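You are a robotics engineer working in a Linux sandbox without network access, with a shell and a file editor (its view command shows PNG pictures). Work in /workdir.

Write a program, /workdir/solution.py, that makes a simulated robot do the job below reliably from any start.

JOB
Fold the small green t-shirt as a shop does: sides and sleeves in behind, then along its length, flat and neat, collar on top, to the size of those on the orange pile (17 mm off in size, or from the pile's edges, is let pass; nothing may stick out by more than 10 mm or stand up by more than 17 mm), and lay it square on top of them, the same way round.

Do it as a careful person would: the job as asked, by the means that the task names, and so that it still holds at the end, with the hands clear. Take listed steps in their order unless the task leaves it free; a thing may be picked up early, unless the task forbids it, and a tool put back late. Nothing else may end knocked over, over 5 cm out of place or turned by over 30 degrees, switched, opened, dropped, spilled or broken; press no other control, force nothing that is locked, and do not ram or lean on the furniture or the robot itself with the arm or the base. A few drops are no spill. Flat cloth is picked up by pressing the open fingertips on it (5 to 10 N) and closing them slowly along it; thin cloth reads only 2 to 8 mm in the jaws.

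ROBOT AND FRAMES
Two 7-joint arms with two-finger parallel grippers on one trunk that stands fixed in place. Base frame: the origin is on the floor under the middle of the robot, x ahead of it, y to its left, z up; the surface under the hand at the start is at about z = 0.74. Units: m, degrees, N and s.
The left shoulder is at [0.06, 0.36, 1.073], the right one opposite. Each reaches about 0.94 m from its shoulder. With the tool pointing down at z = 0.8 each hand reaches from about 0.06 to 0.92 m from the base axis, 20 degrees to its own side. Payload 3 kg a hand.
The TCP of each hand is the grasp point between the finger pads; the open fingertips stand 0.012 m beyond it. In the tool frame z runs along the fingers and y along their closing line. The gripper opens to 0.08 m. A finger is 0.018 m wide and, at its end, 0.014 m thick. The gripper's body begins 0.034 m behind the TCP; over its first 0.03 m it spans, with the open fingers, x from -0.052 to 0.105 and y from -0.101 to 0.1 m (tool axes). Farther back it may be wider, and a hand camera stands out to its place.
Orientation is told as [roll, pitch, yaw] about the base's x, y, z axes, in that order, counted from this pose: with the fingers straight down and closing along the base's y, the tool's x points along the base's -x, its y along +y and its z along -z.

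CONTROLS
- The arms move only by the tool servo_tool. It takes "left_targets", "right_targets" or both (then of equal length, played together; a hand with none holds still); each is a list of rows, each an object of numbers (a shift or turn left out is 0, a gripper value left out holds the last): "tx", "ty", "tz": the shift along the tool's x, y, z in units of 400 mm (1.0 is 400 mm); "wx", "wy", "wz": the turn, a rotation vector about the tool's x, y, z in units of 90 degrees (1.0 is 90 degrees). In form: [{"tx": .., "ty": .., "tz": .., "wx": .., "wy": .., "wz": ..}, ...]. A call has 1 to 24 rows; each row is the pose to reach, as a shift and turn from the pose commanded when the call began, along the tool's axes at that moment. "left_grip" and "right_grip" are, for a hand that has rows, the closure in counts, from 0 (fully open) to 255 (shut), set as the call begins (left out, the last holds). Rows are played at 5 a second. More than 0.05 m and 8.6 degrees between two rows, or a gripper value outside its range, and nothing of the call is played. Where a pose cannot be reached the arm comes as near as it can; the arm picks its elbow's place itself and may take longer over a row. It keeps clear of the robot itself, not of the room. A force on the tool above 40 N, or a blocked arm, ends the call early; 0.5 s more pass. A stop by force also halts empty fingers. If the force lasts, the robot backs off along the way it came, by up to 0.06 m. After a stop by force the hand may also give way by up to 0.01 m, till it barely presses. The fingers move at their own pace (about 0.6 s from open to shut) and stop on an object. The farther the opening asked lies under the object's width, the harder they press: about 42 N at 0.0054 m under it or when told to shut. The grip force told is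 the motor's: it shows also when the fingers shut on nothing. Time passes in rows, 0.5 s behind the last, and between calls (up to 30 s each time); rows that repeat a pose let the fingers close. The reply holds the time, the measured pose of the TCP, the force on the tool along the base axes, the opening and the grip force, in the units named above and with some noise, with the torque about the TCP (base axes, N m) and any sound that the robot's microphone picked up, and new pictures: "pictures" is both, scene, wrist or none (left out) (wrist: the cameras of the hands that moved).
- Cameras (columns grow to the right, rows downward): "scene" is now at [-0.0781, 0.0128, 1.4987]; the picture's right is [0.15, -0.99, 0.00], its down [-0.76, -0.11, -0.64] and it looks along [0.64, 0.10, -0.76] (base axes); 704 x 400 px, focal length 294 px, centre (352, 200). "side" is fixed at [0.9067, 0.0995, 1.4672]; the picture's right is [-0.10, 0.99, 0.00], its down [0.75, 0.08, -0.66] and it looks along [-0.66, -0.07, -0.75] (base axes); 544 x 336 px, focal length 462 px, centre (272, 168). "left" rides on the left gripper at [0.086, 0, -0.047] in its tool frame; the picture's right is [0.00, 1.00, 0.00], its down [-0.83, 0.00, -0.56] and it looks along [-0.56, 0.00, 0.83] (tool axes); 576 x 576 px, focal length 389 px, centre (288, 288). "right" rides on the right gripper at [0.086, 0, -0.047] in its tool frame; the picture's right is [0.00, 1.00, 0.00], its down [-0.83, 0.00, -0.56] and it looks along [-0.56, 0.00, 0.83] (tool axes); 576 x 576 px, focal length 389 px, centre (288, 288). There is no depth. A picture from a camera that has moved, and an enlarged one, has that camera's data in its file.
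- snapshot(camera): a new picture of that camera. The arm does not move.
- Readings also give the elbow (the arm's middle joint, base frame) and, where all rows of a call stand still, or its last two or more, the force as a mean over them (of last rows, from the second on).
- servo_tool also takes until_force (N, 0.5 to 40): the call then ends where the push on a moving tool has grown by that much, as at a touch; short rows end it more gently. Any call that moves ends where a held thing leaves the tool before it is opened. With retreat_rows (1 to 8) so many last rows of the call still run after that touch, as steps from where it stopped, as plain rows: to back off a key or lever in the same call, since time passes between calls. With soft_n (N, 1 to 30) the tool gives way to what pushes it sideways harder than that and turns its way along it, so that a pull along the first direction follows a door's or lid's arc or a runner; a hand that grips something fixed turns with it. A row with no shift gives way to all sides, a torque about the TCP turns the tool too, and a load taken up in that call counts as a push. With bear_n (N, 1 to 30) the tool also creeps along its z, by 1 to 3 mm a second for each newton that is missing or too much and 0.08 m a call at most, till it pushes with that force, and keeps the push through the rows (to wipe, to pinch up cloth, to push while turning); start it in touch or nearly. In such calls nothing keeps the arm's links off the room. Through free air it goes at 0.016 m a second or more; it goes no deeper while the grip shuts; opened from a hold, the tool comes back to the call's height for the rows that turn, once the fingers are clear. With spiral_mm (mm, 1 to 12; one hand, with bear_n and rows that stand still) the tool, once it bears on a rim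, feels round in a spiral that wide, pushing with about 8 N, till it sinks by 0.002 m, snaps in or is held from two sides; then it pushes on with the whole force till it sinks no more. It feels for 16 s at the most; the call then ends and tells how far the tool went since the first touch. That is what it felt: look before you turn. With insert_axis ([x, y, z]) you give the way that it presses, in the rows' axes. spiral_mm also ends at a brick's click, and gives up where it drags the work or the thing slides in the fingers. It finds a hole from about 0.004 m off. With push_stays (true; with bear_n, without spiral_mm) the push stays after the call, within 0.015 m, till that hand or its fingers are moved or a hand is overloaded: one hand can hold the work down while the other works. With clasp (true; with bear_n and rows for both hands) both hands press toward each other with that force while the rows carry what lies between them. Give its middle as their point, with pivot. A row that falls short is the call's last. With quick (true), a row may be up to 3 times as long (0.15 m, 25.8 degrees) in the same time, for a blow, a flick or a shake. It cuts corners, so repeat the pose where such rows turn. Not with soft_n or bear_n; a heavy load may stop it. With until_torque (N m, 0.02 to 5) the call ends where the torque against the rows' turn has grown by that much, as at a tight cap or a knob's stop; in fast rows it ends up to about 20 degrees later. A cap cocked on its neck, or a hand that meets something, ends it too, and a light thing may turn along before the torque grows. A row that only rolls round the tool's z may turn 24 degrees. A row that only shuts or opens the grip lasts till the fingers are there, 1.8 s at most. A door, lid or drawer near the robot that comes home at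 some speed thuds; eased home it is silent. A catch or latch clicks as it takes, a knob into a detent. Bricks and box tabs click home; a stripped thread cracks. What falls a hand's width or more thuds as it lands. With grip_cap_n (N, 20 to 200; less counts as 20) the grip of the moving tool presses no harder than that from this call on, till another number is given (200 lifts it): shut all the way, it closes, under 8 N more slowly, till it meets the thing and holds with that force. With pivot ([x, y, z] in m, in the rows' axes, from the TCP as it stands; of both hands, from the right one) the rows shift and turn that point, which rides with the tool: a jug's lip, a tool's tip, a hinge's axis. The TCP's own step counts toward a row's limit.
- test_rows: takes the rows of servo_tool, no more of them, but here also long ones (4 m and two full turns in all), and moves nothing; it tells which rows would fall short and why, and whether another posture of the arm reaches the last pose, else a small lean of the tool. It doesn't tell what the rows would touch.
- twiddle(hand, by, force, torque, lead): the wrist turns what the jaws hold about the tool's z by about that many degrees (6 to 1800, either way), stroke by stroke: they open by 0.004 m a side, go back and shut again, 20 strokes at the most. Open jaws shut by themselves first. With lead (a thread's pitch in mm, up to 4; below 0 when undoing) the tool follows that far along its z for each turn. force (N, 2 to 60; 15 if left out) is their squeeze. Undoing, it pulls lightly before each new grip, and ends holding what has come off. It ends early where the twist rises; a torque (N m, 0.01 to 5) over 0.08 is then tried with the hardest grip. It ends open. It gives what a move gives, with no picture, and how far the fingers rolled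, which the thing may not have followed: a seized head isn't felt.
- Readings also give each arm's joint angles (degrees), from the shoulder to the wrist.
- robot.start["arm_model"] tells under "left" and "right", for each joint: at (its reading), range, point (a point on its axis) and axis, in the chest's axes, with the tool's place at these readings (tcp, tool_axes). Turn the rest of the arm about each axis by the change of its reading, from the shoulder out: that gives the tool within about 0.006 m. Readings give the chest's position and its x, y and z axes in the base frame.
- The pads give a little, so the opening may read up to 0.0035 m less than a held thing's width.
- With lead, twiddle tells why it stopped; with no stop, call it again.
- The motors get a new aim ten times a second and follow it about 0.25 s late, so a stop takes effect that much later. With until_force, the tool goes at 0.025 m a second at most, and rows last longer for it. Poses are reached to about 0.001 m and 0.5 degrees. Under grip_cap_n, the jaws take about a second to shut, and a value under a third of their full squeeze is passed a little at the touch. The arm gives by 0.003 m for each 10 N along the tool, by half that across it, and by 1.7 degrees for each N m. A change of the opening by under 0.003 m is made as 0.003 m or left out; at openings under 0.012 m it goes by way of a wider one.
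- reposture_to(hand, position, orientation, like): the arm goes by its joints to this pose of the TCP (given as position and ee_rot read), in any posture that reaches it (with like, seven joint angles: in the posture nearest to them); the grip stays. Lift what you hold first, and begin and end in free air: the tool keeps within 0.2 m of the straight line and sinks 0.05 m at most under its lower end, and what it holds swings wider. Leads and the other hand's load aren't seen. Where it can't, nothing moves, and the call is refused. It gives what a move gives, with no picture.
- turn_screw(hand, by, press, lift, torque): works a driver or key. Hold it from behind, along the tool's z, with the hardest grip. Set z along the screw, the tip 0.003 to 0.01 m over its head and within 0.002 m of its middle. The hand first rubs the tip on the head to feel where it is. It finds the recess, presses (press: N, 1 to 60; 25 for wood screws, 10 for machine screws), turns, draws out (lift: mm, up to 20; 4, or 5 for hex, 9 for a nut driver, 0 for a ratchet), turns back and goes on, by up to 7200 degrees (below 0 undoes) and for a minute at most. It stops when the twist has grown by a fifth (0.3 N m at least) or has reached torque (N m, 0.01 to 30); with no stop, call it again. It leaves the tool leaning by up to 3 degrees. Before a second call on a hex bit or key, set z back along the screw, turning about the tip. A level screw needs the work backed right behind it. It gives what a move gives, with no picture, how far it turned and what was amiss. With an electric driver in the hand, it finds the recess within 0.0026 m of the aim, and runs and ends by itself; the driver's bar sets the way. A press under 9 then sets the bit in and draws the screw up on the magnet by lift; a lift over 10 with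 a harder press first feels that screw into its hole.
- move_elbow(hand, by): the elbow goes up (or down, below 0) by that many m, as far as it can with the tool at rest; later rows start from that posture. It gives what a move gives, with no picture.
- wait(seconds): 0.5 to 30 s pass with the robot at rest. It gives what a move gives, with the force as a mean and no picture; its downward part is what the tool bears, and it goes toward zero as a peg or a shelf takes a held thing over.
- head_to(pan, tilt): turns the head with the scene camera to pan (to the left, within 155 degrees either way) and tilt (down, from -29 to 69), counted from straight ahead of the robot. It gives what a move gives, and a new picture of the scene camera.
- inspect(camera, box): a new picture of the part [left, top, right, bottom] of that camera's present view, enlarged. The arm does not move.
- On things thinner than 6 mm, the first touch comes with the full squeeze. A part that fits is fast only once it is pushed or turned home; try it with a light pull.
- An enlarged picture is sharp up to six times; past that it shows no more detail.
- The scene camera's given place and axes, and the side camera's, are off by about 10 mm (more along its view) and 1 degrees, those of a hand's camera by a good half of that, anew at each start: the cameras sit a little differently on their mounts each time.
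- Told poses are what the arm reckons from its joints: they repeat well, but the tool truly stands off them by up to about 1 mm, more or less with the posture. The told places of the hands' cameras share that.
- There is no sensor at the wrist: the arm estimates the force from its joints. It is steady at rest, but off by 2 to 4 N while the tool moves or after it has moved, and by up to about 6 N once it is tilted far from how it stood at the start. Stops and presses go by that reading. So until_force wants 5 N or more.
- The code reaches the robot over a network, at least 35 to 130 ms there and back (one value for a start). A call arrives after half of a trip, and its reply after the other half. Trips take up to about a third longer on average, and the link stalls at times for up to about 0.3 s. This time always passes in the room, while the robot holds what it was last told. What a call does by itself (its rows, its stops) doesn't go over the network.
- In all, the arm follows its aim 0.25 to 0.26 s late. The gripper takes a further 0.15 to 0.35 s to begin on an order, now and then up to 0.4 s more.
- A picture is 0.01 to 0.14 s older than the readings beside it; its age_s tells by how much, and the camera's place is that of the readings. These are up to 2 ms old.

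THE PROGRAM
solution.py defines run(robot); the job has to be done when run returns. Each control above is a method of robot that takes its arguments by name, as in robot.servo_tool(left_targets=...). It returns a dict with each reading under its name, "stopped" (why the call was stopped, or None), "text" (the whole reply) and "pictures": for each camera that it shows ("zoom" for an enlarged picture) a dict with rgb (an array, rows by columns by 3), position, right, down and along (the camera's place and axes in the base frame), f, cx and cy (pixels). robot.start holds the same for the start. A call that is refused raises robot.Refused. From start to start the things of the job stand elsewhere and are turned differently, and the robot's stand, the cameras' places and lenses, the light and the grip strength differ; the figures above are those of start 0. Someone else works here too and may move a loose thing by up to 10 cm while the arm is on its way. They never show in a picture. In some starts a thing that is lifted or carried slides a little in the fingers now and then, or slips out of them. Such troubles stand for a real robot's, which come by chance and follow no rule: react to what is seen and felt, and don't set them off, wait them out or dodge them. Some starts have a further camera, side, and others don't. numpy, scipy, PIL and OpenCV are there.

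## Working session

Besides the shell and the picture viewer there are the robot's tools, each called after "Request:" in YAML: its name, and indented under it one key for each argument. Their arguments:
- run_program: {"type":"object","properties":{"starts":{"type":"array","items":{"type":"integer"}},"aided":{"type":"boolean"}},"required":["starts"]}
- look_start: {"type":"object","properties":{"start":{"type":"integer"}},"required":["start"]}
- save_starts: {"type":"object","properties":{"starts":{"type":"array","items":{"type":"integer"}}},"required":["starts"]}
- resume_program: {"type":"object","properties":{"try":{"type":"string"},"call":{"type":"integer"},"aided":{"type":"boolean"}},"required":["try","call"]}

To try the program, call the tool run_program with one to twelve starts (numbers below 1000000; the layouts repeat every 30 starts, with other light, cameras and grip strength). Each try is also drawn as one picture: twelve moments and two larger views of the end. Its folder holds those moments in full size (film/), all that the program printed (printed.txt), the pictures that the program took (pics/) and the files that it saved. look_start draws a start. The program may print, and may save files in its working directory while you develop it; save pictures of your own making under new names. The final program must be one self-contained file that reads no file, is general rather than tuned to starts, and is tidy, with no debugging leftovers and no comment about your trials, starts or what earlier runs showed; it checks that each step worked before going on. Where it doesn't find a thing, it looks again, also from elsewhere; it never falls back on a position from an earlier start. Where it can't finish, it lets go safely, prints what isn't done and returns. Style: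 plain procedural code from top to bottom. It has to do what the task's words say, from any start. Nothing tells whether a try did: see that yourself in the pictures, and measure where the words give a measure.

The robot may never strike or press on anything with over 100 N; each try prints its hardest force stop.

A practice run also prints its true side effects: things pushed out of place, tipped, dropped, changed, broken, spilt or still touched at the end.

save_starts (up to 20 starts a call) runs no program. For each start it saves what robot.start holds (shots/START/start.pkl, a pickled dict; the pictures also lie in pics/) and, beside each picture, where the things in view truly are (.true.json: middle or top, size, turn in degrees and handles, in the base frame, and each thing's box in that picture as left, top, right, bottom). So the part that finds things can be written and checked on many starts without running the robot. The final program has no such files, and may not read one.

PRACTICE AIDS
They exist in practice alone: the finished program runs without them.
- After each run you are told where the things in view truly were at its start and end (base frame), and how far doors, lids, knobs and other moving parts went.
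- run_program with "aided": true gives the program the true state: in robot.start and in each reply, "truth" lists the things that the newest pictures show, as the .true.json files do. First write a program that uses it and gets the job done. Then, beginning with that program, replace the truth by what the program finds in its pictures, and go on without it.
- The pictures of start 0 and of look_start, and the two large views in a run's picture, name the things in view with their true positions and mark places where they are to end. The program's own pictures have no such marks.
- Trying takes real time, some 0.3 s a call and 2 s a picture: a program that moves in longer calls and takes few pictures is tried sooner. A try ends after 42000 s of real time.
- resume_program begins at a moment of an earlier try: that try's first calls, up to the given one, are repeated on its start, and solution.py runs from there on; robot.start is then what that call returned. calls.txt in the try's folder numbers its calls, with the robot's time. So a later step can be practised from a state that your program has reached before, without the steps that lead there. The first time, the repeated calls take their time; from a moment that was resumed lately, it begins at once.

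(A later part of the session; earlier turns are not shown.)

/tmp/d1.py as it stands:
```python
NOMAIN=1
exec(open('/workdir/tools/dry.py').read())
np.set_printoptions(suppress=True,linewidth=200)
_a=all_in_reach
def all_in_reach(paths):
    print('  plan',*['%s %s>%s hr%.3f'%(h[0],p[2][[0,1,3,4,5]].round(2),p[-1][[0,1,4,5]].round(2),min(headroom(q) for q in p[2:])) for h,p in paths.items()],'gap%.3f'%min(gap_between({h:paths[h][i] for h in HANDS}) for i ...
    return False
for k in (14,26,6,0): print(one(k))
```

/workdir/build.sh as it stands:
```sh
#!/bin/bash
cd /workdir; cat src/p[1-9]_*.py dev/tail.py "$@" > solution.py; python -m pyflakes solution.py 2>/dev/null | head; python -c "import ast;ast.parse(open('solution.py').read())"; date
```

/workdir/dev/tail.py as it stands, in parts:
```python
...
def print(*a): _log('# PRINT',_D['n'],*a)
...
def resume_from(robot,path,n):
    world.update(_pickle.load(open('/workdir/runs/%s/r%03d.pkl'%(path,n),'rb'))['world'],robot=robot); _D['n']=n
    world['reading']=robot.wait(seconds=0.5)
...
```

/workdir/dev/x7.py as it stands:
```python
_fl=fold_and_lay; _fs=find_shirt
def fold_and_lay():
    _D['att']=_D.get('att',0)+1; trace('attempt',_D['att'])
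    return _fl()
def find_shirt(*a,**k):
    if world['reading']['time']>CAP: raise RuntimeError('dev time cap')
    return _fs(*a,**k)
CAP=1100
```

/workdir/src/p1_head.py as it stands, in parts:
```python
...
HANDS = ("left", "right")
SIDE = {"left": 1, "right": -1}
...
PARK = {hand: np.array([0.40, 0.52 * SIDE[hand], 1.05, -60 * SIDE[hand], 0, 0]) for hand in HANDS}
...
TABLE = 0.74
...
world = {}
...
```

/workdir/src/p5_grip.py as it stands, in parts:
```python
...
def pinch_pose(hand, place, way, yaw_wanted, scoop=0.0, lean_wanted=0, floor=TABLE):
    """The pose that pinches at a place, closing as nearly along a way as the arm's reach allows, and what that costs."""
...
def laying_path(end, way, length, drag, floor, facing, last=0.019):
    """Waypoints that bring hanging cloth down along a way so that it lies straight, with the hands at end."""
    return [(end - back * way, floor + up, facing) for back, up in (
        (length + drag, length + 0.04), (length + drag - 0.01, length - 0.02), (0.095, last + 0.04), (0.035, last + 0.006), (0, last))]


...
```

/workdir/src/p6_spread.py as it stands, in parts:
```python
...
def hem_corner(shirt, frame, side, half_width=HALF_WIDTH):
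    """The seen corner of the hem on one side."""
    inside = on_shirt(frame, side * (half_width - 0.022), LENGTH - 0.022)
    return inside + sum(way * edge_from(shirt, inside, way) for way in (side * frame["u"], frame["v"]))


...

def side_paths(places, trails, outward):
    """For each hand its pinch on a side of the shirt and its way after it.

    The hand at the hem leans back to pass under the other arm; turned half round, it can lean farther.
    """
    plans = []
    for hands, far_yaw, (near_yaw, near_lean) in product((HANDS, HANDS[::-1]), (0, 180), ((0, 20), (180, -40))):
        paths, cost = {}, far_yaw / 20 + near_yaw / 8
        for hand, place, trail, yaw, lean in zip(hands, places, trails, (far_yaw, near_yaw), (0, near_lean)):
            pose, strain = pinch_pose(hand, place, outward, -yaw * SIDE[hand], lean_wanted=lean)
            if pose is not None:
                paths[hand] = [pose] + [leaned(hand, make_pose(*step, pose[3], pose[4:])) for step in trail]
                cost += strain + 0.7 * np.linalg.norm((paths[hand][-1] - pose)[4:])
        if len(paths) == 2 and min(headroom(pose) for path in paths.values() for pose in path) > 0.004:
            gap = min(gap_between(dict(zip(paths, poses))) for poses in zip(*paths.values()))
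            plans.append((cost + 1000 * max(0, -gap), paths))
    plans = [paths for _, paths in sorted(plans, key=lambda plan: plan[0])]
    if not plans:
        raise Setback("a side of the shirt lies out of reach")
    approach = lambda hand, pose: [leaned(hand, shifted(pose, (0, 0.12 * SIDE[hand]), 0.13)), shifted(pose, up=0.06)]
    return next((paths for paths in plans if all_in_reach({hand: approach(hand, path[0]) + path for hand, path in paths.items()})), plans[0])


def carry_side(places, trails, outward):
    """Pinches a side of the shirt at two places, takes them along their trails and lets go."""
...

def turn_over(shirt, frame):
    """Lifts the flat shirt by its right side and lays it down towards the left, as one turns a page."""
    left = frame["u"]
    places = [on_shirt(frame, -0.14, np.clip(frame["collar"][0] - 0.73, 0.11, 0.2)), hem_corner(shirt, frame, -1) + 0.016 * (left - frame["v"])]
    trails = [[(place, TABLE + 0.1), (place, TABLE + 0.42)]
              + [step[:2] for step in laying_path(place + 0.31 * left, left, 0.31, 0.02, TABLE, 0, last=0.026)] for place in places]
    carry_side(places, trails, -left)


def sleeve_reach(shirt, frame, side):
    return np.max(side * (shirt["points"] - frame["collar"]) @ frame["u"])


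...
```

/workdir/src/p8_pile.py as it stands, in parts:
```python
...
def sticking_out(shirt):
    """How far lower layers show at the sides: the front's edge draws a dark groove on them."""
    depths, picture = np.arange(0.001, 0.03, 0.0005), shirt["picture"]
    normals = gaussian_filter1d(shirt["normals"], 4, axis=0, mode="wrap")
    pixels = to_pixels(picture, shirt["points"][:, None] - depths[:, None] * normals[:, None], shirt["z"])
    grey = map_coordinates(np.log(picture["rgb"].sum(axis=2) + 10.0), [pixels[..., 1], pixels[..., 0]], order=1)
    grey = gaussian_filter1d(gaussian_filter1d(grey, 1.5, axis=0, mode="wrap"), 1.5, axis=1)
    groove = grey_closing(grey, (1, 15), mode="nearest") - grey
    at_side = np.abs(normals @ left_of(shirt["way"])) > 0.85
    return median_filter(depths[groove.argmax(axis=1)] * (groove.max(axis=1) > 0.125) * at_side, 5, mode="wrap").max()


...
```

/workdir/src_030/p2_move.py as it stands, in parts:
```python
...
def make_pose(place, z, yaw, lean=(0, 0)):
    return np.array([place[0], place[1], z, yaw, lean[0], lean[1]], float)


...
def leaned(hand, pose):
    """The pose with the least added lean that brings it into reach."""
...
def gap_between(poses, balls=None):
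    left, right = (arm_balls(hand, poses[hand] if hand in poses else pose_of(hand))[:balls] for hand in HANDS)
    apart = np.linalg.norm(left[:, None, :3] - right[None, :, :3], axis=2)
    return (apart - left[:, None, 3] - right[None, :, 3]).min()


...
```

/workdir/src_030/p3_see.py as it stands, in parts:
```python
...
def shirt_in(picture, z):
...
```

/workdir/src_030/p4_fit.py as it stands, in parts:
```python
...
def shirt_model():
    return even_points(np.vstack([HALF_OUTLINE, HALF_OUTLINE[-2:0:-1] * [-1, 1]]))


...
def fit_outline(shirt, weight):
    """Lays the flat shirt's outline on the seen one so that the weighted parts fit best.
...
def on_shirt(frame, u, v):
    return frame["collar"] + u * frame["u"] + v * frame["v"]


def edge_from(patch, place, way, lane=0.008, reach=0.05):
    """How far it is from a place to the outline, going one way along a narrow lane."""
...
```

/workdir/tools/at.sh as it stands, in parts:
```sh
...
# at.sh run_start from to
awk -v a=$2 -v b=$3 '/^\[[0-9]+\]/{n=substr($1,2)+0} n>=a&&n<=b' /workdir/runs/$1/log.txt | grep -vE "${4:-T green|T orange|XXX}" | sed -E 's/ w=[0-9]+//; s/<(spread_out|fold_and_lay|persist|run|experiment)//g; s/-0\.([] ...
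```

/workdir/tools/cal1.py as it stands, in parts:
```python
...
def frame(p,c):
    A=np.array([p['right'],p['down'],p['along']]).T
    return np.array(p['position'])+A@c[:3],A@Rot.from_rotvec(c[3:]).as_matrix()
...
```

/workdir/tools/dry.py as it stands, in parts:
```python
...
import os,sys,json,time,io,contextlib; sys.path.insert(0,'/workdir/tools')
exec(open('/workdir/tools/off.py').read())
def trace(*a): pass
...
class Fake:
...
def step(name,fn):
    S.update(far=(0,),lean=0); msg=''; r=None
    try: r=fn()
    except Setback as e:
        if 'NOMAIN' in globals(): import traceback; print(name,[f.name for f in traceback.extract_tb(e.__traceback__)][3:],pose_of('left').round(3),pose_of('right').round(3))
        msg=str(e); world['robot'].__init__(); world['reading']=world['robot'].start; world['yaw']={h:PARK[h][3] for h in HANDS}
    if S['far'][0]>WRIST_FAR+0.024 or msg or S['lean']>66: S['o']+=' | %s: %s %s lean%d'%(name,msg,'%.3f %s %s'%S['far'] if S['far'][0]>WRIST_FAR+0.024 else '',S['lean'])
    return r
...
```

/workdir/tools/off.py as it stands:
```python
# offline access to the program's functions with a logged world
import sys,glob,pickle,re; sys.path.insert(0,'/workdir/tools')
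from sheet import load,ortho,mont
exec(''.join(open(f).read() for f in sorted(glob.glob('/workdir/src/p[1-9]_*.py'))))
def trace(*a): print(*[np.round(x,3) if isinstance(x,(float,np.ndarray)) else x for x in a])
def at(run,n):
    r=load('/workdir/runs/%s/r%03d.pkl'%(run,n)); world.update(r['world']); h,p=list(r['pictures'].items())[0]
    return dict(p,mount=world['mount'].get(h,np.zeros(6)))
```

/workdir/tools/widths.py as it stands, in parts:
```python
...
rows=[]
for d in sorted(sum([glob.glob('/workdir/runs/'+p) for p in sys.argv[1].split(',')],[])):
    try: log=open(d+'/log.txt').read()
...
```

```bash
cd /workdir && cp -r src src_031 && cat > /tmp/e.py <<'E'
exec(open('/workdir/tools/ed.py').read())
f='src/p6_spread.py'
s=open(f).read()
a=s.index('def side_paths'); b=s.index('        if len(paths) == 2 and min(headroom')
s=s[:a]+'''def side_paths(places, trails, outward):
    """For each hand its pinch on a side of the shirt and its way after it.

    The hand at the hem leans back to pass under the other arm, and if need be towards its own side as well.
    """
    plans = []
    for hands, far_yaw, near_tilt in product((HANDS, HANDS[::-1]), (0, 180), (0, 18)):
        paths, cost = {}, far_yaw / 20
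        for hand, place, trail, yaw, lean, tilt in zip(hands, places, trails, (far_yaw, 0), (0, 20), (0, near_tilt)):
            pose, strain = pinch_pose(hand, place, outward, -yaw * SIDE[hand], lean_wanted=lean)
            if pose is not None:
                paths[hand] = [pose] + [leaned(hand, make_pose(*step, pose[3], pose[4:] - [0, tilt * SIDE[hand]])) for step in trail]
                cost += strain + 0.7 * np.linalg.norm((paths[hand][-1] - pose)[4:])
'''+s[b:]
a=s.index('def turn_over'); b=s.index('def sleeve_reach')
s=s[:a]+'''def turn_over(shirt, frame):
    """Lifts the flat shirt by its right side, or by its left one if it lies far out, and lays it down as one turns a page."""
    side, across = (1, 0.15) if frame["collar"][0] > 0.93 else (-1, 0.31)
    way = -side * frame["u"]
    places = [on_shirt(frame, 0.14 * side, np.clip(frame["collar"][0] - 0.73, 0.11, 0.2) if side < 0 else 0.13),
              hem_corner(shirt, frame, side) + 0.016 * (way - frame["v"])]
    trails = [[(place, TABLE + 0.1), (place, TABLE + 0.42)]
              + [step[:2] for step in laying_path(place + across * way, way, 0.31, 0.02, TABLE, 0, last=0.026)] for place in places]
    carry_side(places, trails, -way)


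'''+s[b:]
open(f,'w').write(s)
f='src/p8_pile.py'
s=open(f).read().replace("np.arange(0.001, 0.03, 0.0005), shirt","np.arange(0.001, 0.026, 0.0005), shirt"); open(f,'w').write(s)
E
python /tmp/e.py; sed -i 's/for k in (14,26,6,0)/for k in (14,26)/' /tmp/d1.py; timeout 500 python /tmp/d1.py | cut -c1-170 | head -22; ls dev; cat dev/x8.py | head -30; grep -n "" runs/031_start494/calls.txt | sed -n '120,124p;232,236p' | cut -c1-150
```

```text
  plan l [ 0.84  0.19  0.   12.    0.  ]>[ 0.84  0.04 26.81 -6.06] hr0.007 r [ 0.56  0.19  0.   20.    0.  ]>[ 0.56  0.04 20.    0.  ] hr0.012 gap-0.028
  plan l [ 0.84  0.19  0.   12.    0.  ]>[ 0.84  0.04 26.81 -6.06] hr0.007 r [ 0.56  0.19  0.   20.    0.  ]>[ 0.56  0.04 20.   18.  ] hr0.012 gap-0.018
  plan l [   0.84    0.19 -180.     12.      0.  ]>[ 0.84  0.04 26.81 -6.06] hr0.031 r [ 0.56  0.19  0.   20.    0.  ]>[ 0.56  0.04 20.    0.  ] hr0.012 gap-0.028
  plan l [   0.84    0.19 -180.     12.      0.  ]>[ 0.84  0.04 26.81 -6.06] hr0.031 r [ 0.56  0.19  0.   20.    0.  ]>[ 0.56  0.04 20.   18.  ] hr0.012 gap-0.018
  plan l [ 0.85  0.27  0.   12.    0.  ]>[ 0.84  0.03 26.76 -6.17] hr0.009 r [ 0.56  0.19  0.   20.    0.  ]>[ 0.56  0.09 20.    0.  ] hr0.012 gap-0.011
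  plan l [ 0.85  0.27  0.   12.    0.  ]>[ 0.84  0.03 26.76 -6.17] hr0.009 r [ 0.56  0.19  0.   20.    0.  ]>[ 0.56  0.09 20.   18.  ] hr0.012 gap0.035
  plan l [   0.85    0.27 -180.     12.      0.  ]>[ 0.84  0.03 26.76 -6.17] hr0.033 r [ 0.56  0.19  0.   20.    0.  ]>[ 0.56  0.09 20.    0.  ] hr0.012 gap-0.011
  plan l [   0.85    0.27 -180.     12.      0.  ]>[ 0.84  0.03 26.76 -6.17] hr0.033 r [ 0.56  0.19  0.   20.    0.  ]>[ 0.56  0.09 20.   18.  ] hr0.012 gap0.035
  plan r [  0.85  -0.17 -15.    19.32  -5.18]>[ 0.8   0.05 29.81  0.65] hr0.009 l [ 0.56 -0.09  0.   20.    0.  ]>[ 0.56  0.05 20.    0.  ] hr0.012 gap0.026
  plan r [  0.85  -0.17 165.    19.32  -5.18]>[ 0.8   0.05 29.81  0.65] hr0.030 l [ 0.56 -0.09  0.   20.    0.  ]>[ 0.56  0.05 20.    0.  ] hr0.012 gap0.026
  plan r [  0.85  -0.17 -15.    19.32  -5.18]>[ 0.8   0.05 29.81  0.65] hr0.009 l [ 0.56 -0.09  0.   20.    0.  ]>[  0.56   0.05  20.   -18.  ] hr0.012 gap0.040
  plan r [  0.85  -0.17 165.    19.32  -5.18]>[ 0.8   0.05 29.81  0.65] hr0.030 l [ 0.56 -0.09  0.   20.    0.  ]>[  0.56   0.05  20.   -18.  ] hr0.012 gap0.040
14 e0.52 wl[0.54 0.05]
  plan l [0.73 0.03 0.   0.   0.  ]>[0.73 0.34 0.   0.  ] hr0.050 r [ 0.48  0.03  0.   20.    0.  ]>[ 0.48  0.34 23.07  5.16] hr0.012 gap0.026
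  plan l [0.73 0.03 0.   0.   0.  ]>[0.73 0.34 0.   0.  ] hr0.050 r [ 0.48  0.03  0.   20.    0.  ]>[ 0.48  0.34 20.   18.  ] hr0.012 gap0.035
  plan l [   0.73    0.03 -180.     -0.      0.  ]>[0.73 0.34 0.   0.  ] hr0.050 r [ 0.48  0.03  0.   20.    0.  ]>[ 0.48  0.34 23.07  5.16] hr0.012 gap0.026
  plan l [   0.73    0.03 -180.     -0.      0.  ]>[0.73 0.34 0.   0.  ] hr0.050 r [ 0.48  0.03  0.   20.    0.  ]>[ 0.48  0.34 20.   18.  ] hr0.012 gap0.035
  plan l [0.77 0.39 0.   0.   0.  ]>[0.77 0.15 0.   0.  ] hr0.050 r [ 0.48  0.31  0.   20.    0.  ]>[ 0.48  0.21 20.    0.  ] hr0.012 gap0.029
  plan l [   0.77    0.39 -180.     -0.     -0.  ]>[ 0.77  0.15  0.   -0.  ] hr0.050 r [ 0.48  0.31  0.   20.    0.  ]>[ 0.48  0.21 20.    0.  ] hr0.012 gap0.029
  plan l [0.77 0.39 0.   0.   0.  ]>[0.77 0.15 0.   0.  ] hr0.050 r [ 0.48  0.31  0.   20.    0.  ]>[ 0.48  0.21 20.   18.  ] hr0.012 gap0.056
  plan l [   0.77    0.39 -180.     -0.     -0.  ]>[ 0.77  0.15  0.   -0.  ] hr0.050 r [ 0.48  0.31  0.   20.    0.  ]>[ 0.48  0.21 20.   18.  ] hr0.012 gap0.056
  plan l [  0.77  -0.05 -45.    14.14 -14.14]>[  0.77   0.18  14.14 -14.14] hr0.012 r [ 0.48  0.03  0.   20.    0.  ]>[ 0.48  0.17 20.    0.  ] hr0.012 gap0.031
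base0.py
base1.py
cap800.py
e1.py
e10.py
e11.py
e12.py
e13.py
e2.py
e3.py
e4.py
e5.py
e6.py
e7.py
e8.py
e9.py
tail.py
x1.py
x2.py
x3.py
x4.py
x5.py
x6.py
x7.py
x8.py
x9.py
def experiment(robot):
    resume_from(robot,'027_start236',110); _D['n']=121
    world['yaw']={'left':6,'right':0}
    def pics():
        robot.snapshot(camera='left'); robot.snapshot(camera='scene')
    def feel():
        stay(['left'],opening=0); trace('feel',[world['reading'][h+'_grip_width'] for h in HANDS])
    feel()
    park(['right'])
    hand='left'
    over=make_pose(work_middle(),TABLE+0.22,0)
    move({hand:[shifted(pose_of(hand),up=0.1),over]})
    pics()
    for lean in (-70,70):
        tipped=over+[0,0,0,0,0,lean]
        try:
            move({hand:[tipped,shifted(tipped,up=0.07),tipped]},step=0.08,turn=18,quick=True,opening=0.08)
        except Setback as e: print(e)
        pics()
        move({hand:over},step=0.08,turn=18,quick=True)
        pics()
    feel()
120:120 217.0 s servo_tool
121:121 218.3 s servo_tool
122:122 221.6 s servo_tool
123:123 221.7 s snapshot
124:124 222.1 s test_rows
232:232 455.9 s servo_tool
233:233 458.2 s servo_tool
234:234 458.3 s snapshot
235:235 459.0 s test_rows
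236:236 459.1 s test_rows
```

```bash
cd /workdir && cat > /tmp/d2.py <<'E'
NOMAIN=1
exec(open('/workdir/tools/dry.py').read())
np.set_printoptions(suppress=True,linewidth=200)
rb=Fake(); world.update(robot=rb,reading=rb.start,pile=None,yaw={h:PARK[h][3] for h in HANDS})
def all_in_reach(paths):
    print('  ',*['%s %s>%s'%(h[0],p[2][[0,1,3,4,5]].round(2),p[-1][[0,1,4,5]].round(2)) for h,p in paths.items()],np.array([gap_between({h:paths[h][i] for h in HANDS}) for i in range(2,len(paths['left']))]).round(3))
    return False
for y0,side,across,v,top in ((0.05,1,0.15,0.13,0.42),(0.05,1,0.15,0.11,0.42),(0.05,1,0.19,0.15,0.42),(0.17,-1,0.31,0.13,0.42),(0.2,-1,0.28,0.13,0.42)):
    print(y0,side,across,v)
    way=np.array([0,-side]); places=[np.array([0.97-v,y0+0.14*side]),np.array([0.56,y0+0.137*side])]
    trails = [[(place, TABLE + 0.1), (place, TABLE + top)] + [step[:2] for step in laying_path(place + across * way, way, 0.31, 0.02, TABLE, 0, last=0.026)] for place in places]
    try: side_paths(places,trails,-way)
    except Setback as e: print(e)
E
python /tmp/d2.py | grep -v "180\."
```

```text
0.05 1 0.15 0.13
   l [ 0.84  0.19  0.   12.    0.  ]>[ 0.84  0.04 26.8  -6.07] r [ 0.56  0.19  0.   20.    0.  ]>[ 0.56  0.04 20.    0.  ] [-0.008 -0.017 -0.028 -0.014 -0.015  0.003  0.027  0.032]
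   l [ 0.84  0.19  0.   12.    0.  ]>[ 0.84  0.04 26.8  -6.07] r [ 0.56  0.19  0.   20.    0.  ]>[ 0.56  0.04 20.   18.  ] [-0.008  0.057 -0.017 -0.001 -0.007  0.069  0.065  0.051]
0.05 1 0.15 0.11
0.05 1 0.19 0.15
   l [0.82 0.19 0.   8.   0.  ]>[ 0.82  0.   24.27 -7.71] r [ 0.56  0.19  0.   20.    0.  ]>[ 0.56 -0.   20.   18.  ] [-0.004  0.058 -0.007 -0.014 -0.004  0.077  0.065  0.052]
   l [0.82 0.19 0.   8.   0.  ]>[ 0.82  0.   24.27 -7.71] r [ 0.56  0.19  0.   20.    0.  ]>[ 0.56 -0.   20.    0.  ] [-0.004 -0.015 -0.025 -0.03  -0.027  0.018  0.036  0.043]
0.17 -1 0.31 0.13
a side of the shirt lies out of reach
0.2 -1 0.28 0.13
a side of the shirt lies out of reach
```

```bash
cd /workdir && cat > dev/x10.py <<'E'
def experiment(robot):
    resume_from(robot,'031_start494',234)
    fold_and_lay()
CAP=760
E
./build.sh dev/x7.py dev/x10.py
```

```text
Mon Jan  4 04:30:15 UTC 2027
```

Request:
resume_program:
  try: "031_start494"
  call: 234
  aided: true

```text
start 494: the program ran to its end; ended at 751 s after 136 calls; force stops 0; side effects: tee pile was pushed out of place; picture: runs/032_start494/film.png
truly, at the start (base frame, m): small green t-shirt middle [0.703, 0.078, 0.766], its own corners (two of the hem, then the upper outer ends) [[0.717, 0.064, 0.741], [0.709, 0.131, 0.741], [0.703, 0.173, 0.745], [0.734, -0.016, 0.741]], the middle of its top edge [0.749, 0.183, 0.741], 24% lying open; folded orange t-shirt middle [0.8, -0.365, 0.771], turned -104.0 degrees; folded orange t-shirt middle [0.81, -0.365, 0.75], turned -107.0 degrees
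truly, at the end (base frame, m): small green t-shirt middle [0.773, -0.163, 0.793], its own corners (two of the hem, then the upper outer ends) [[0.803, -0.078, 0.799], [0.914, -0.181, 0.787], [0.831, -0.094, 0.789], [0.765, -0.179, 0.786]], the middle of its top edge [0.866, -0.108, 0.783], 30% lying open; folded orange t-shirt middle [0.789, -0.157, 0.771], turned -67.0 degrees; folded orange t-shirt middle [0.797, -0.152, 0.75], turned -72.0 degrees
```

```bash
cd /workdir; python tools/att.py '032_*'; grep -E "^#|TXT|turn_over|fold_side" runs/032_start494/log.txt | grep -v "stay<" | sed -E 's/ w=[0-9]+//; s/<(spread_out|fold_and_lay|persist|run|experiment)//g; s/-0\.([],])/0\1/g; s/0\.([],])/0\1/g' | cut -c1-220 | head -80; python tools/looks.py /tmp/a.png '032_*' 6 330
```

```text
494:
   A1@235 -Fthb strip[172,177,166,155,146] p[210,190] p[211,188] > p[212,188] p[232,216] p[234,213] ends[[15,0],[12,14]] LAID@370[26,8,12] z38 EXC
# 235 attempt 1
# 237 look None 0.9559 0.9861 0.8279 True 0.137 [0.1849,0.2268]
[238] t=460.8 all_in_reach<<genexpr><side_paths<carry_side<turn_over l:[0.6725,0.0502,1.173][0,34,180] F[-1,-3,1] w0.08 r:[0.4003,-0.5204,1.05][0,0,60] F[0,-1,1] w0.0795 
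    TXT left hand would fall short: row 2, 3, 4, 5, 6, 7, 8, 9, 10, 11 (row 2: joint 7 at its end (1 is at the shoulder); short by 0.163 m and 107.0 degrees; another posture of the arm reaches the last pose)
    TXT right hand would fall short: row 6, 7, 8, 9 (row 6: the arm would meet the other arm; short by 0.117 m and 0.0 degrees; another posture of the arm reaches the last pose)
[239] t=460.8 all_in_reach<<genexpr><side_paths<carry_side<turn_over l:[0.6725,0.0502,1.173][0,34,180] F[-1,-3,1] w0.08 r:[0.4003,-0.5204,1.05][0,0,60] F[0,-1,1] w0.0795 
    TXT left hand would fall short: row 2, 3, 4, 5, 6, 7, 8, 9, 10, 11 (row 2: joint 7 at its end (1 is at the shoulder); short by 0.163 m and 107.0 degrees; another posture of the arm reaches the last pose)
    TXT right hand would fall short: row 6, 7, 8, 9 (row 6: the arm would meet the other arm; short by 0.13 m and 0.0 degrees; another posture of the arm reaches the last pose)
[240] t=460.8 all_in_reach<<genexpr><side_paths<carry_side<turn_over l:[0.6725,0.0502,1.173][0,34,180] F[-1,-3,1] w0.08 r:[0.4003,-0.5204,1.05][0,0,60] F[0,-1,1] w0.0795 
    TXT every row is in reach
[241] t=466.0 travel<pinch<carry_side<turn_over l:[0.8241,0.183,0.8114][0,8,-179] F[-1,-2,2] w0.0399 r:[0.5426,0.1805,0.8103][0,-20,1] F[0,-1,1] w0.0394 
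[242] t=468.6 pinch<carry_side<turn_over l:[0.825,0.1842,0.7589][0,8,-179] F[-2,-3,2] w0.0399 r:[0.5431,0.182,0.76][0,-20,1] F[-1,-1,1] w0.0394 
# 244 pinch [0.0046,0.0037]
[245] t=481.0 carry<carry_side<turn_over l:[0.8247,0.2889,0.9586][0,8,-179] F[-2,0,0] w0.0046 r:[0.5406,0.2822,0.9607][20,-21,-3] F[1,1,0] w0.0036 
[246] t=484.6 carry<carry_side<turn_over l:[0.8267,0.0344,0.763][7,22,-178] F[-2,-1,4] w0.0045 r:[0.5447,0.0307,0.7627][19,-20,-3] F[0,0,2] w0.0036 
[248] t=487.8 let_go<carry_side<turn_over l:[0.8272,-0.0002,0.8471][10,28,-177] F[-2,-1,3] w0.0206 r:[0.5445,-0.0044,0.8477][19,-20,-3] F[0,-1,1] w0.0196 
# 255 look side 0.7369 0.9995 0.6167 False 0.1117 [0.1562,0.1708]
# 259 pinch [0.0029,0.0033]
# 261 span 0.2796 0.3078
# 269 look hem 0.9639 0.9827 0.8712 False 0.1451 [0.2278,0.245]
# 276 look brush 0.9657 0.9833 0.9065 False 0.146 [0.2382,0.2471]
# 278 fold 1 0.2222 0.1201 0.0838
# 278 fold 1 0.1445 0.413 0.0668
[279] t=548.3 all_in_reach<<genexpr><side_paths<carry_side<fold_side l:[0.6726,0.05,1.173][0,34,180] F[-1,0,3] w0.08 r:[0.4001,-0.5209,1.05][0,0,60] F[1,2,0] w0.08 
    TXT left hand would fall short: row 2, 3, 4, 5, 6, 7, 8, 9, 10, 11, 12 (row 2: joint 7 at its end (1 is at the shoulder); short by 0.2 m and 110.0 degrees; another posture of the arm reaches the last pose)
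[280] t=548.3 all_in_reach<<genexpr><side_paths<carry_side<fold_side l:[0.6726,0.05,1.173][0,34,180] F[-1,0,3] w0.08 r:[0.4001,-0.5209,1.05][0,0,60] F[1,2,0] w0.08 
    TXT every row is in reach
[281] t=552.8 travel<pinch<carry_side<fold_side l:[0.8192,0.2912,0.8132][0,0,-176] F[-1,0,2] w0.04 r:[0.526,0.1981,0.8137][0,-20,4] F[-1,-1,1] w0.04 
[282] t=555.5 pinch<carry_side<fold_side l:[0.8162,0.2895,0.7578][0,0,-176] F[-2,0,2] w0.04 r:[0.532,0.1918,0.7582][0,-20,4] F[-1,-1,1] w0.04 
# 284 pinch [0.0037,0.004]
[285] t=566.0 carry<carry_side<fold_side l:[0.8323,0.0507,0.7632][10,19,-175] F[-1,-1,3] w0.0034 r:[0.5366,0.081,0.7598][0,-20,4] F[0,0,3] w0.004 
[287] t=573.3 let_go<carry_side<fold_side l:[0.8342,0.0169,0.8473][14,26,-173] F[-1,-1,2] w0.0206 r:[0.539,0.0452,0.8427][0,-20,4] F[0,0,0] w0.0201 
# 290 fold -1 0.2208 0.1177 0.0928
# 290 fold -1 0.1435 0.4099 0.0672
[291] t=577.7 all_in_reach<<genexpr><side_paths<carry_side<fold_side l:[0.6716,0.049,1.173][0,34,-180] F[-2,0,2] w0.08 r:[0.3985,-0.5205,1.048][0,0,60] F[0,0,0] w0.08 
    TXT left hand would fall short: row 2, 3, 4, 5, 6, 7, 8, 9, 10, 11, 12 (row 2: joint 7 at its end (1 is at the shoulder); short by 0.077 m and 65.0 degrees; another posture of the arm reaches the last pose)
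    TXT right hand would fall short: row 8, 9, 10, 11, 12 (row 8: the arm would meet the other arm; short by 0.01 m and 0.0 degrees; another posture of the arm reaches the last pose)
[292] t=577.7 all_in_reach<<genexpr><side_paths<carry_side<fold_side l:[0.6716,0.049,1.173][0,34,-180] F[-2,0,2] w0.08 r:[0.3985,-0.5205,1.048][0,0,60] F[0,0,0] w0.08 
    TXT left hand would fall short: row 2, 3, 4, 5, 6, 7, 8, 9, 10, 11, 12 (row 2: joint 7 at its end (1 is at the shoulder); short by 0.077 m and 65.0 degrees; another posture of the arm reaches the last pose)
    TXT right hand would fall short: row 8, 9, 10, 11, 12 (row 8: the arm would meet the other arm; short by 0.01 m and 0.0 degrees; another posture of the arm reaches the last pose)
[293] t=577.7 all_in_reach<<genexpr><side_paths<carry_side<fold_side l:[0.6716,0.049,1.173][0,34,-180] F[-2,0,2] w0.08 r:[0.3985,-0.5205,1.048][0,0,60] F[0,0,0] w0.08 
    TXT left hand would fall short: row 2, 3, 4, 5, 6, 7, 8, 9, 10, 11, 12 (row 2: joint 7 at its end (1 is at the shoulder); short by 0.077 m and 65.0 degrees; another posture of the arm reaches the last pose)
    TXT right hand would fall short: row 8, 9, 10 (row 8: the arm would meet the other arm; short by 0.01 m and 0.0 degrees; another posture of the arm reaches the last pose)
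[294] t=577.7 all_in_reach<<genexpr><side_paths<carry_side<fold_side l:[0.6716,0.049,1.173][0,34,-180] F[-2,0,2] w0.08 r:[0.3985,-0.5205,1.048][0,0,60] F[0,0,0] w0.08 
    TXT left hand would fall short: row 2, 3, 4, 5, 6, 7, 8, 9, 10, 11, 12 (row 2: joint 7 at its end (1 is at the shoulder); short by 0.077 m and 65.0 degrees; another posture of the arm reaches the last pose)
    TXT right hand would fall short: row 8, 9, 10 (row 8: the arm would meet the other arm; short by 0.01 m and 0.0 degrees; another posture of the arm reaches the last pose)
[295] t=583.2 travel<pinch<carry_side<fold_side l:[0.5484,-0.1075,0.8115][0,-20,4] F[-1,0,2] w0.04 r:[0.8453,-0.1613,0.8117][0,-16,4] F[0,-1,1] w0.04 
[296] t=585.9 pinch<carry_side<fold_side l:[0.5479,-0.1077,0.7597][0,-20,4] F[-2,-2,2] w0.04 r:[0.8456,-0.1622,0.7603][0,-16,4] F[0,-1,2] w0.04 
# 298 pinch [0.0032,0.0025]
[299] t=596.5 carry<carry_side<fold_side l:[0.54,0.0028,0.7618][0,-20,5] F[0,-1,4] w0.0025 r:[0.8046,0.0359,0.7672][5,-27,3] F[-1,0,1] w0.0032 
[301] t=604.0 let_go<carry_side<fold_side l:[0.5407,0.0035,0.8055][0,-20,5] F[-1,-3,1] w0.0206 r:[0.804,0.0361,0.8228][5,-27,3] F[-1,-1,0] w0.0203 
    TXT left hand out of reach, approached as far as the arm can: row 3 (row 3: the arm would meet the other arm; short by 0.012 m and 0.0 degrees)
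[302] t=605.2 park<let_go<carry_side<fold_side l:[0.5405,0.0258,0.8264][0,-20,4] F[-1,-1,1] w0.0795 r:[0.8042,0.0361,0.8238][5,-27,3] F[0,0,1] w0.0203 
    TXT left hand out of reach, approached as far as the arm can: row 1 (row 1: the arm would meet the other arm; short by 0.025 m and 0.0 degrees)
[303] t=609.3 park<let_go<carry_side<fold_side l:[0.3999,0.5203,1.05][0,0,-60] F[0,-2,2] w0.0795 r:[0.8041,0.0359,0.8237][5,-27,3] F[-1,0,0] w0.0203 
[304] t=612.3 park<let_go<carry_side<fold_side l:[0.4006,0.5197,1.05][0,0,-60] F[-1,-2,2] w0.0795 r:[0.4008,-0.5207,1.051][0,0,60] F[0,0,1] w0.08 
[305] t=613.3 park<let_go<carry_side<fold_side l:[0.4003,0.52,1.05][0,0,-60] F[0,-2,2] w0.0795 r:[0.4,-0.52,1.05][0,0,60] F[0,0,1] w0.08 
# 307 strip [0.1718,0.1769,0.1665,0.1548,0.1461] 0.4414 [-0.9975,-0.0702]
# 311 pinch [0.0051,0.005]
# 317 packet [0.7301,0.0192] 2.815 [0.2095,0.1903] [[0.6167,0.109],[0.6437,-0.0783]]
# 325 packet [0.631,0.1386] -178.7 [0.2109,0.1885] [[0.7436,0.0465],[0.7196,0.2339]]
# 329 pile [0.7989,-0.3622] -14.31 [0.2244,0.1855] [0.0131,0.0187,0.0172,0.0161] True
# 329 push right 90 [0.7824,-0.1565] 23.49 0.0387
# 331 pile [0.7985,-0.363] -14 [0.2236,0.188] [0.0112,0.0189,0.0191,0.0167] True
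# 338 pile [0.7875,-0.1573] 24.42 [0.2265,0.1851] [0.0142,0.0136,0.0218,0.019] True
# 340 packet [0.63,0.14] -178.3 [0.2123,0.188] [[0.7436,0.0492],[0.7194,0.2359]]
# 344 pinch [0.0053,0.0057]
# 352 packet [0.7806,-0.1633] 29.08 [0.2324,0.2159] [[0.6255,-0.1279],[0.7304,-0.2844]]
# 352 beside 0.0012
# 366 top 0.03 0.018 [-0.011,0.065]
# 370 packet [0.7829,-0.1625] 28.21 [0.2338,0.213] [[0.6266,-0.1271],[0.7307,-0.2846]]
# 370 beside 0.0005
# 370 ends [[0.0154,0.0005],[0.0118,0.0139]] [0.0159,0.0257]
# 370 laid [0.0257,0.0075,0.012]
# EXC Traceback (most recent call last):
# END
```

View /tmp/a.png

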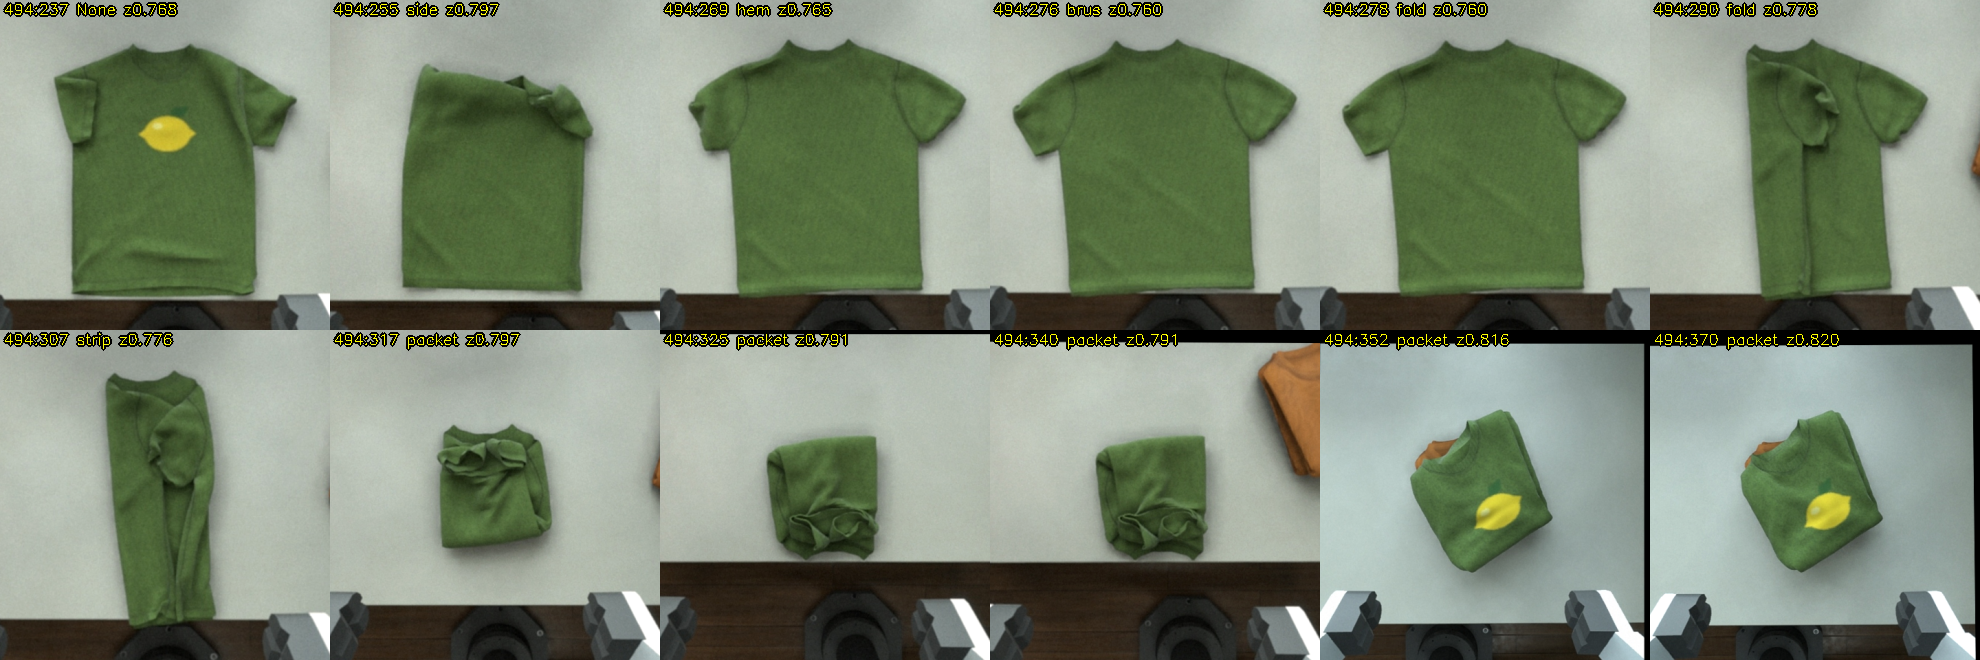

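```bash
cd /workdir && cat tools/widths.py && cat > tools/first.py <<'E'
# first.py pat: where the first side fold's crease came to lie
exec(open('/workdir/tools/off.py').read())
from multiprocessing import Pool
def job(a):
    d,n0,n1,u,v,line,pin,end=a
    try:
        p=at(d,n1); shirt=shirt_in(p,TABLE+0.005); U,V=shirt_model()[0].T
        f=fit_outline(shirt,1.0*((np.abs(U)<0.135)|(V>0.2))*(U<0.07)); f['u']=f['u']*np.sign(f['u'][1])
        e=[edge_from(shirt,on_shirt(f,0,w),f['u'],reach=0.15) for w in (0.05,0.12,0.2,0.3,0.39)]
        s0=shirt_in(at(d,n0),TABLE+0.005); g=fit_outline(s0,1.0*((np.abs(U)<0.135)|(V>0.2))); g['u']=g['u']*np.sign(g['u'][1])
        return '%s:%d L%d u%.0f v%.0f'%(d.replace('_start','_'),n1,int(d.split('start')[1])%30,u*1e3,v*1e3)+' edge %s drift %s'%((np.array(e)*1e3).round().astype(int),((f['collar']-g['collar'])*1e3).round().astype(int))+' w%s %s'%(pin,end)
    except Exception as e: return d+str(e)
jobs=[]
for D in sorted(sum([glob.glob('/workdir/runs/'+q) for q in sys.argv[1].split(',')],[])):
    log=open(D+'/log.txt').read()
    for m in re.finditer(r'# (\d+) fold 1 (\S+) (\S+) (\S+)\n# \d+ fold 1 .*?# \d+ pinch \[([\d.]+).*?carry<carry_side<fold_side\S* l:\[\S*?\](\[\S*\]).*?# (\d+) fold -1',log,re.S):
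        jobs.append((D.split('/')[-1],int(m[1]),int(m[7]),float(m[2]),float(m[3]),float(m[4]),m[5],m[6]))
for r in Pool(8).map(job,jobs): print(r)
E
timeout 560 python tools/first.py '026_*,027_*,030_*,031_*,032_*'
```

```text
import re,glob,sys,numpy as np
rows=[]
for d in sorted(sum([glob.glob('/workdir/runs/'+p) for p in sys.argv[1].split(',')],[])):
    try: log=open(d+'/log.txt').read()
    except FileNotFoundError: continue
    f=[]
    for m in re.finditer(r'^# (\d+) (fold|strip|laid|ends) (.*)$',log,re.M):
        if m.group(2)=='fold': f.append([float(x) for x in m.group(3).split()])
        elif m.group(2)=='strip' and len(f)>=4:
            w=np.array(eval(m.group(3).split()[0]))
            a=[x for x in f if x[0]==1][-2]; b=[x for x in f if x[0]==-1][-2]
            want=2*a[3]
            rows.append((d.split('/')[-1],a[1],a[2],b[1],b[2],b[3]-a[3],*(w[:3]-want)))
            f=[]
for r in rows: print(r[0].ljust(14),' '.join('%4.0f'%(1000*x) for x in r[1:]))
A=np.array([r[1:] for r in rows])
X=np.c_[A[:,0]-0.22,A[:,1]-0.12,A[:,2]-0.22,A[:,3]-0.12,np.ones(len(A))]
for k in (5,6,7):
    c=np.linalg.lstsq(X,A[:,k],rcond=None)[0]; print(np.round(c,3),(X@c-A[:,k]).std(),A[:,k].std())
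026_188:120 L8 u229 v122 edge [72 78 77 73 63] drift [-7 16] w0.004 [1,4,-180]
026_193:88 L13 u225 v122 edge [82 83 81 79 67] drift [-6 16] w0.0034 [-0.,-0.,-179]
026_197:102 L17 u221 v115 edge [88 85 79 68 53] drift [-7  7] w0.0033 [-0.,-0.,-178]
026_197:200 L17 u209 v115 edge [90 90 87 80 67] drift [-2  0] w0.004 [0.,-0.,-180]
026_202:111 L22 u228 v129 edge [76 77 76 74 67] drift [-5 11] w0.0036 [-0.,-0.,-179]
026_203:99 L23 u213 v115 edge [76 74 74 72 64] drift [-10  16] w0.0042 [0.,0.,-0.]
026_204:88 L24 u219 v115 edge [95 93 92 87 80] drift [-5 11] w0.0027 [-0.,-0.,-178]
026_205:132 L25 u188 v140 edge [88 85 86 82 71] drift [-2  4] w0.0042 [0.,-0.,-180]
026_205:253 L25 u201 v128 edge [60 62 66 67 60] drift [-4 21] w0.0039 [-1,-2,-2]
026_207:126 L27 u226 v124 edge [86 86 87 81 67] drift [-6 14] w0.0037 [-0.,-0.,-178]
026_208:102 L28 u226 v122 edge [88 87 85 80 74] drift [-6  7] w0.0035 [0.,0.,-2]
026_209:105 L29 u215 v115 edge [82 84 84 79 72] drift [-2  0] w0.0031 [-0.,0.,-180]
027_214:108 L4 u225 v119 edge [80 79 78 73 61] drift [-6 11] w0.0032 [0.,0.,-1]
027_218:128 L8 u192 v116 edge [67 68 70 70 63] drift [-3 11] w0.0047 [2,4,180]
027_218:411 L8 u194 v121 edge [67 74 81 82 73] drift [-11  17] w0.0045 [2,3,-178]
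027_221:86 L11 u214 v115 edge [86 84 82 74 64] drift [-7  9] w0.0032 [-0.,-0.,-178]
027_224:146 L14 u173 v115 edge [70 70 75 75 71] drift [-4 -3] w0.0036 [3,25,180]
027_227:122 L17 u219 v115 edge [76 69 71 68 60] drift [-4  7] w0.0034 [0.,0.,-2]
027_227:366 L17 u234 v118 edge [79 79 77 69 59] drift [-7 14] w0.0038 [0.,0.,-1]
027_229:88 L19 u221 v115 edge [84 83 82 78 69] drift [-7 10] w0.0034 [1,3,-180]
027_233:105 L23 u210 v115 edge [91 90 87 80 70] drift [-1  0] w0.0036 [0.,0.,-2]
027_235:104 L25 u221 v119 edge [81 84 84 79 68] drift [-7  3] w0.0038 [-0.,-0.,-179]
027_239:98 L29 u230 v129 edge [79 81 83 80 74] drift [-6 14] w0.004 [0.,0.,-2]
027_254:116 L14 u184 v140 edge [104 103  96  82  63] drift [-7 16] w0.0024 [4,15,-179]
027_266:118 L26 u218 v115 edge [76 77 75 69 60] drift [-5  4] w0.0036 [0.,0.,-3]
027_266:450 L26 u202 v115 edge [63 70 78 85 80] drift [-6  1] w0.004 [-0.,0.,-176]
030_281:137 L11 u230 v134 edge [79 83 83 79 70] drift [-4 16] w0.0032 [-0.,-0.,-177]
030_284:120 L14 u214 v138 edge [85 80 77 70 61] drift [-4  1] w0.003 [7,20,-178]
030_296:123 L26 u228 v126 edge [75 77 78 74 69] drift [-3 14] w0.004 [0.,0.,-177]
030_301:203 L1 u225 v130 edge [82 84 83 79 70] drift [-8 16] w0.004 [-0.,-0.,-179]
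030_314:129 L14 u216 v140 edge [75 78 75 70 59] drift [-4 18] w0.0029 [8,18,-178]
030_314:244 L14 u212 v120 edge [81 81 78 76 65] drift [-5 -4] w0.0038 [8,26,-177]
030_326:120 L26 u225 v123 edge [75 75 70 67 52] drift [ 0 13] w0.003 [0.,-0.,-1]
030_332:106 L2 u230 v129 edge [74 79 81 80 75] drift [-7 18] w0.0042 [0.,-0.,-178]
030_344:157 L14 u220 v120 edge [84 82 81 75 70] drift [ -7 -11] w0.0027 [9,27,-175]
030_356:115 L26 u217 v123 edge [85 83 81 75 67] drift [-8  9] w0.0039 [-0.,0.,-1]
030_374:211 L14 u226 v138 edge [72 70 66 70 71] drift [-6 -5] w0.0044 [10,24,-177]
030_404:121 L14 u181 v115 edge [67 63 66 71 64] drift [-1 -3] w0.0034 [6,27,-178]
030_434:117 L14 u208 v136 edge [69 72 72 75 75] drift [-1 -2] w0.0036 [5,21,180]
031_240:153 L0 u223 v121 edge [86 84 81 77 64] drift [-7  2] w0.0039 [0.,0.,-178]
031_243:116 L3 u223 v120 edge [81 79 75 69 57] drift [-4  6] w0.0037 [0.,0.,0.]
031_246:113 L6 u225 v118 edge [80 80 80 76 69] drift [-1  8] w0.0038 [2,5,-178]
031_250:98 L10 u232 v122 edge [71 78 81 84 79] drift [-2 24] w0.004 [1,2,-177]
031_250:287 L10 u195 v130 edge [67 72 75 76 74] drift [-1 19] w0.0032 [0.,0.,-2]
031_251:87 L11 u222 v109 edge [87 83 82 76 67] drift [-6  9] w0.0032 [-0.,-0.,-177]
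031_259:112 L19 u207 v108 edge [87 85 82 74 64] drift [-2  0] w0.0039 [-3,-9,-4]
031_386:125 L26 u224 v126 edge [79 82 79 76 67] drift [-4 16] w0.0032 [-0.,-0.,180]
031_416:136 L26 u234 v130 edge [77 79 78 75 66] drift [-8 17] w0.0031 [0.,0.,0.]
031_464:162 L14 u208 v108 edge [75 76 77 80 75] drift [ -6 -10] w0.0043 [8,24,-175]
031_494:123 L14 u217 v124 edge [78 75 74 69 59] drift [-4  6] w0.0033 [8,26,-178]
031_524:122 L14 u200 v121 edge [63 67 70 73 70] drift [-5 -3] w0.0038 [6,13,-175]
031_554:99 L14 u237 v125 edge [78 82 82 80 74] drift [-3 14] w0.0046 [9,26,-178]
032_494:290 L14 u222 v120 edge [68 68 69 68 66] drift [ -4 -11] w0.0037 [10,19,-175]
```

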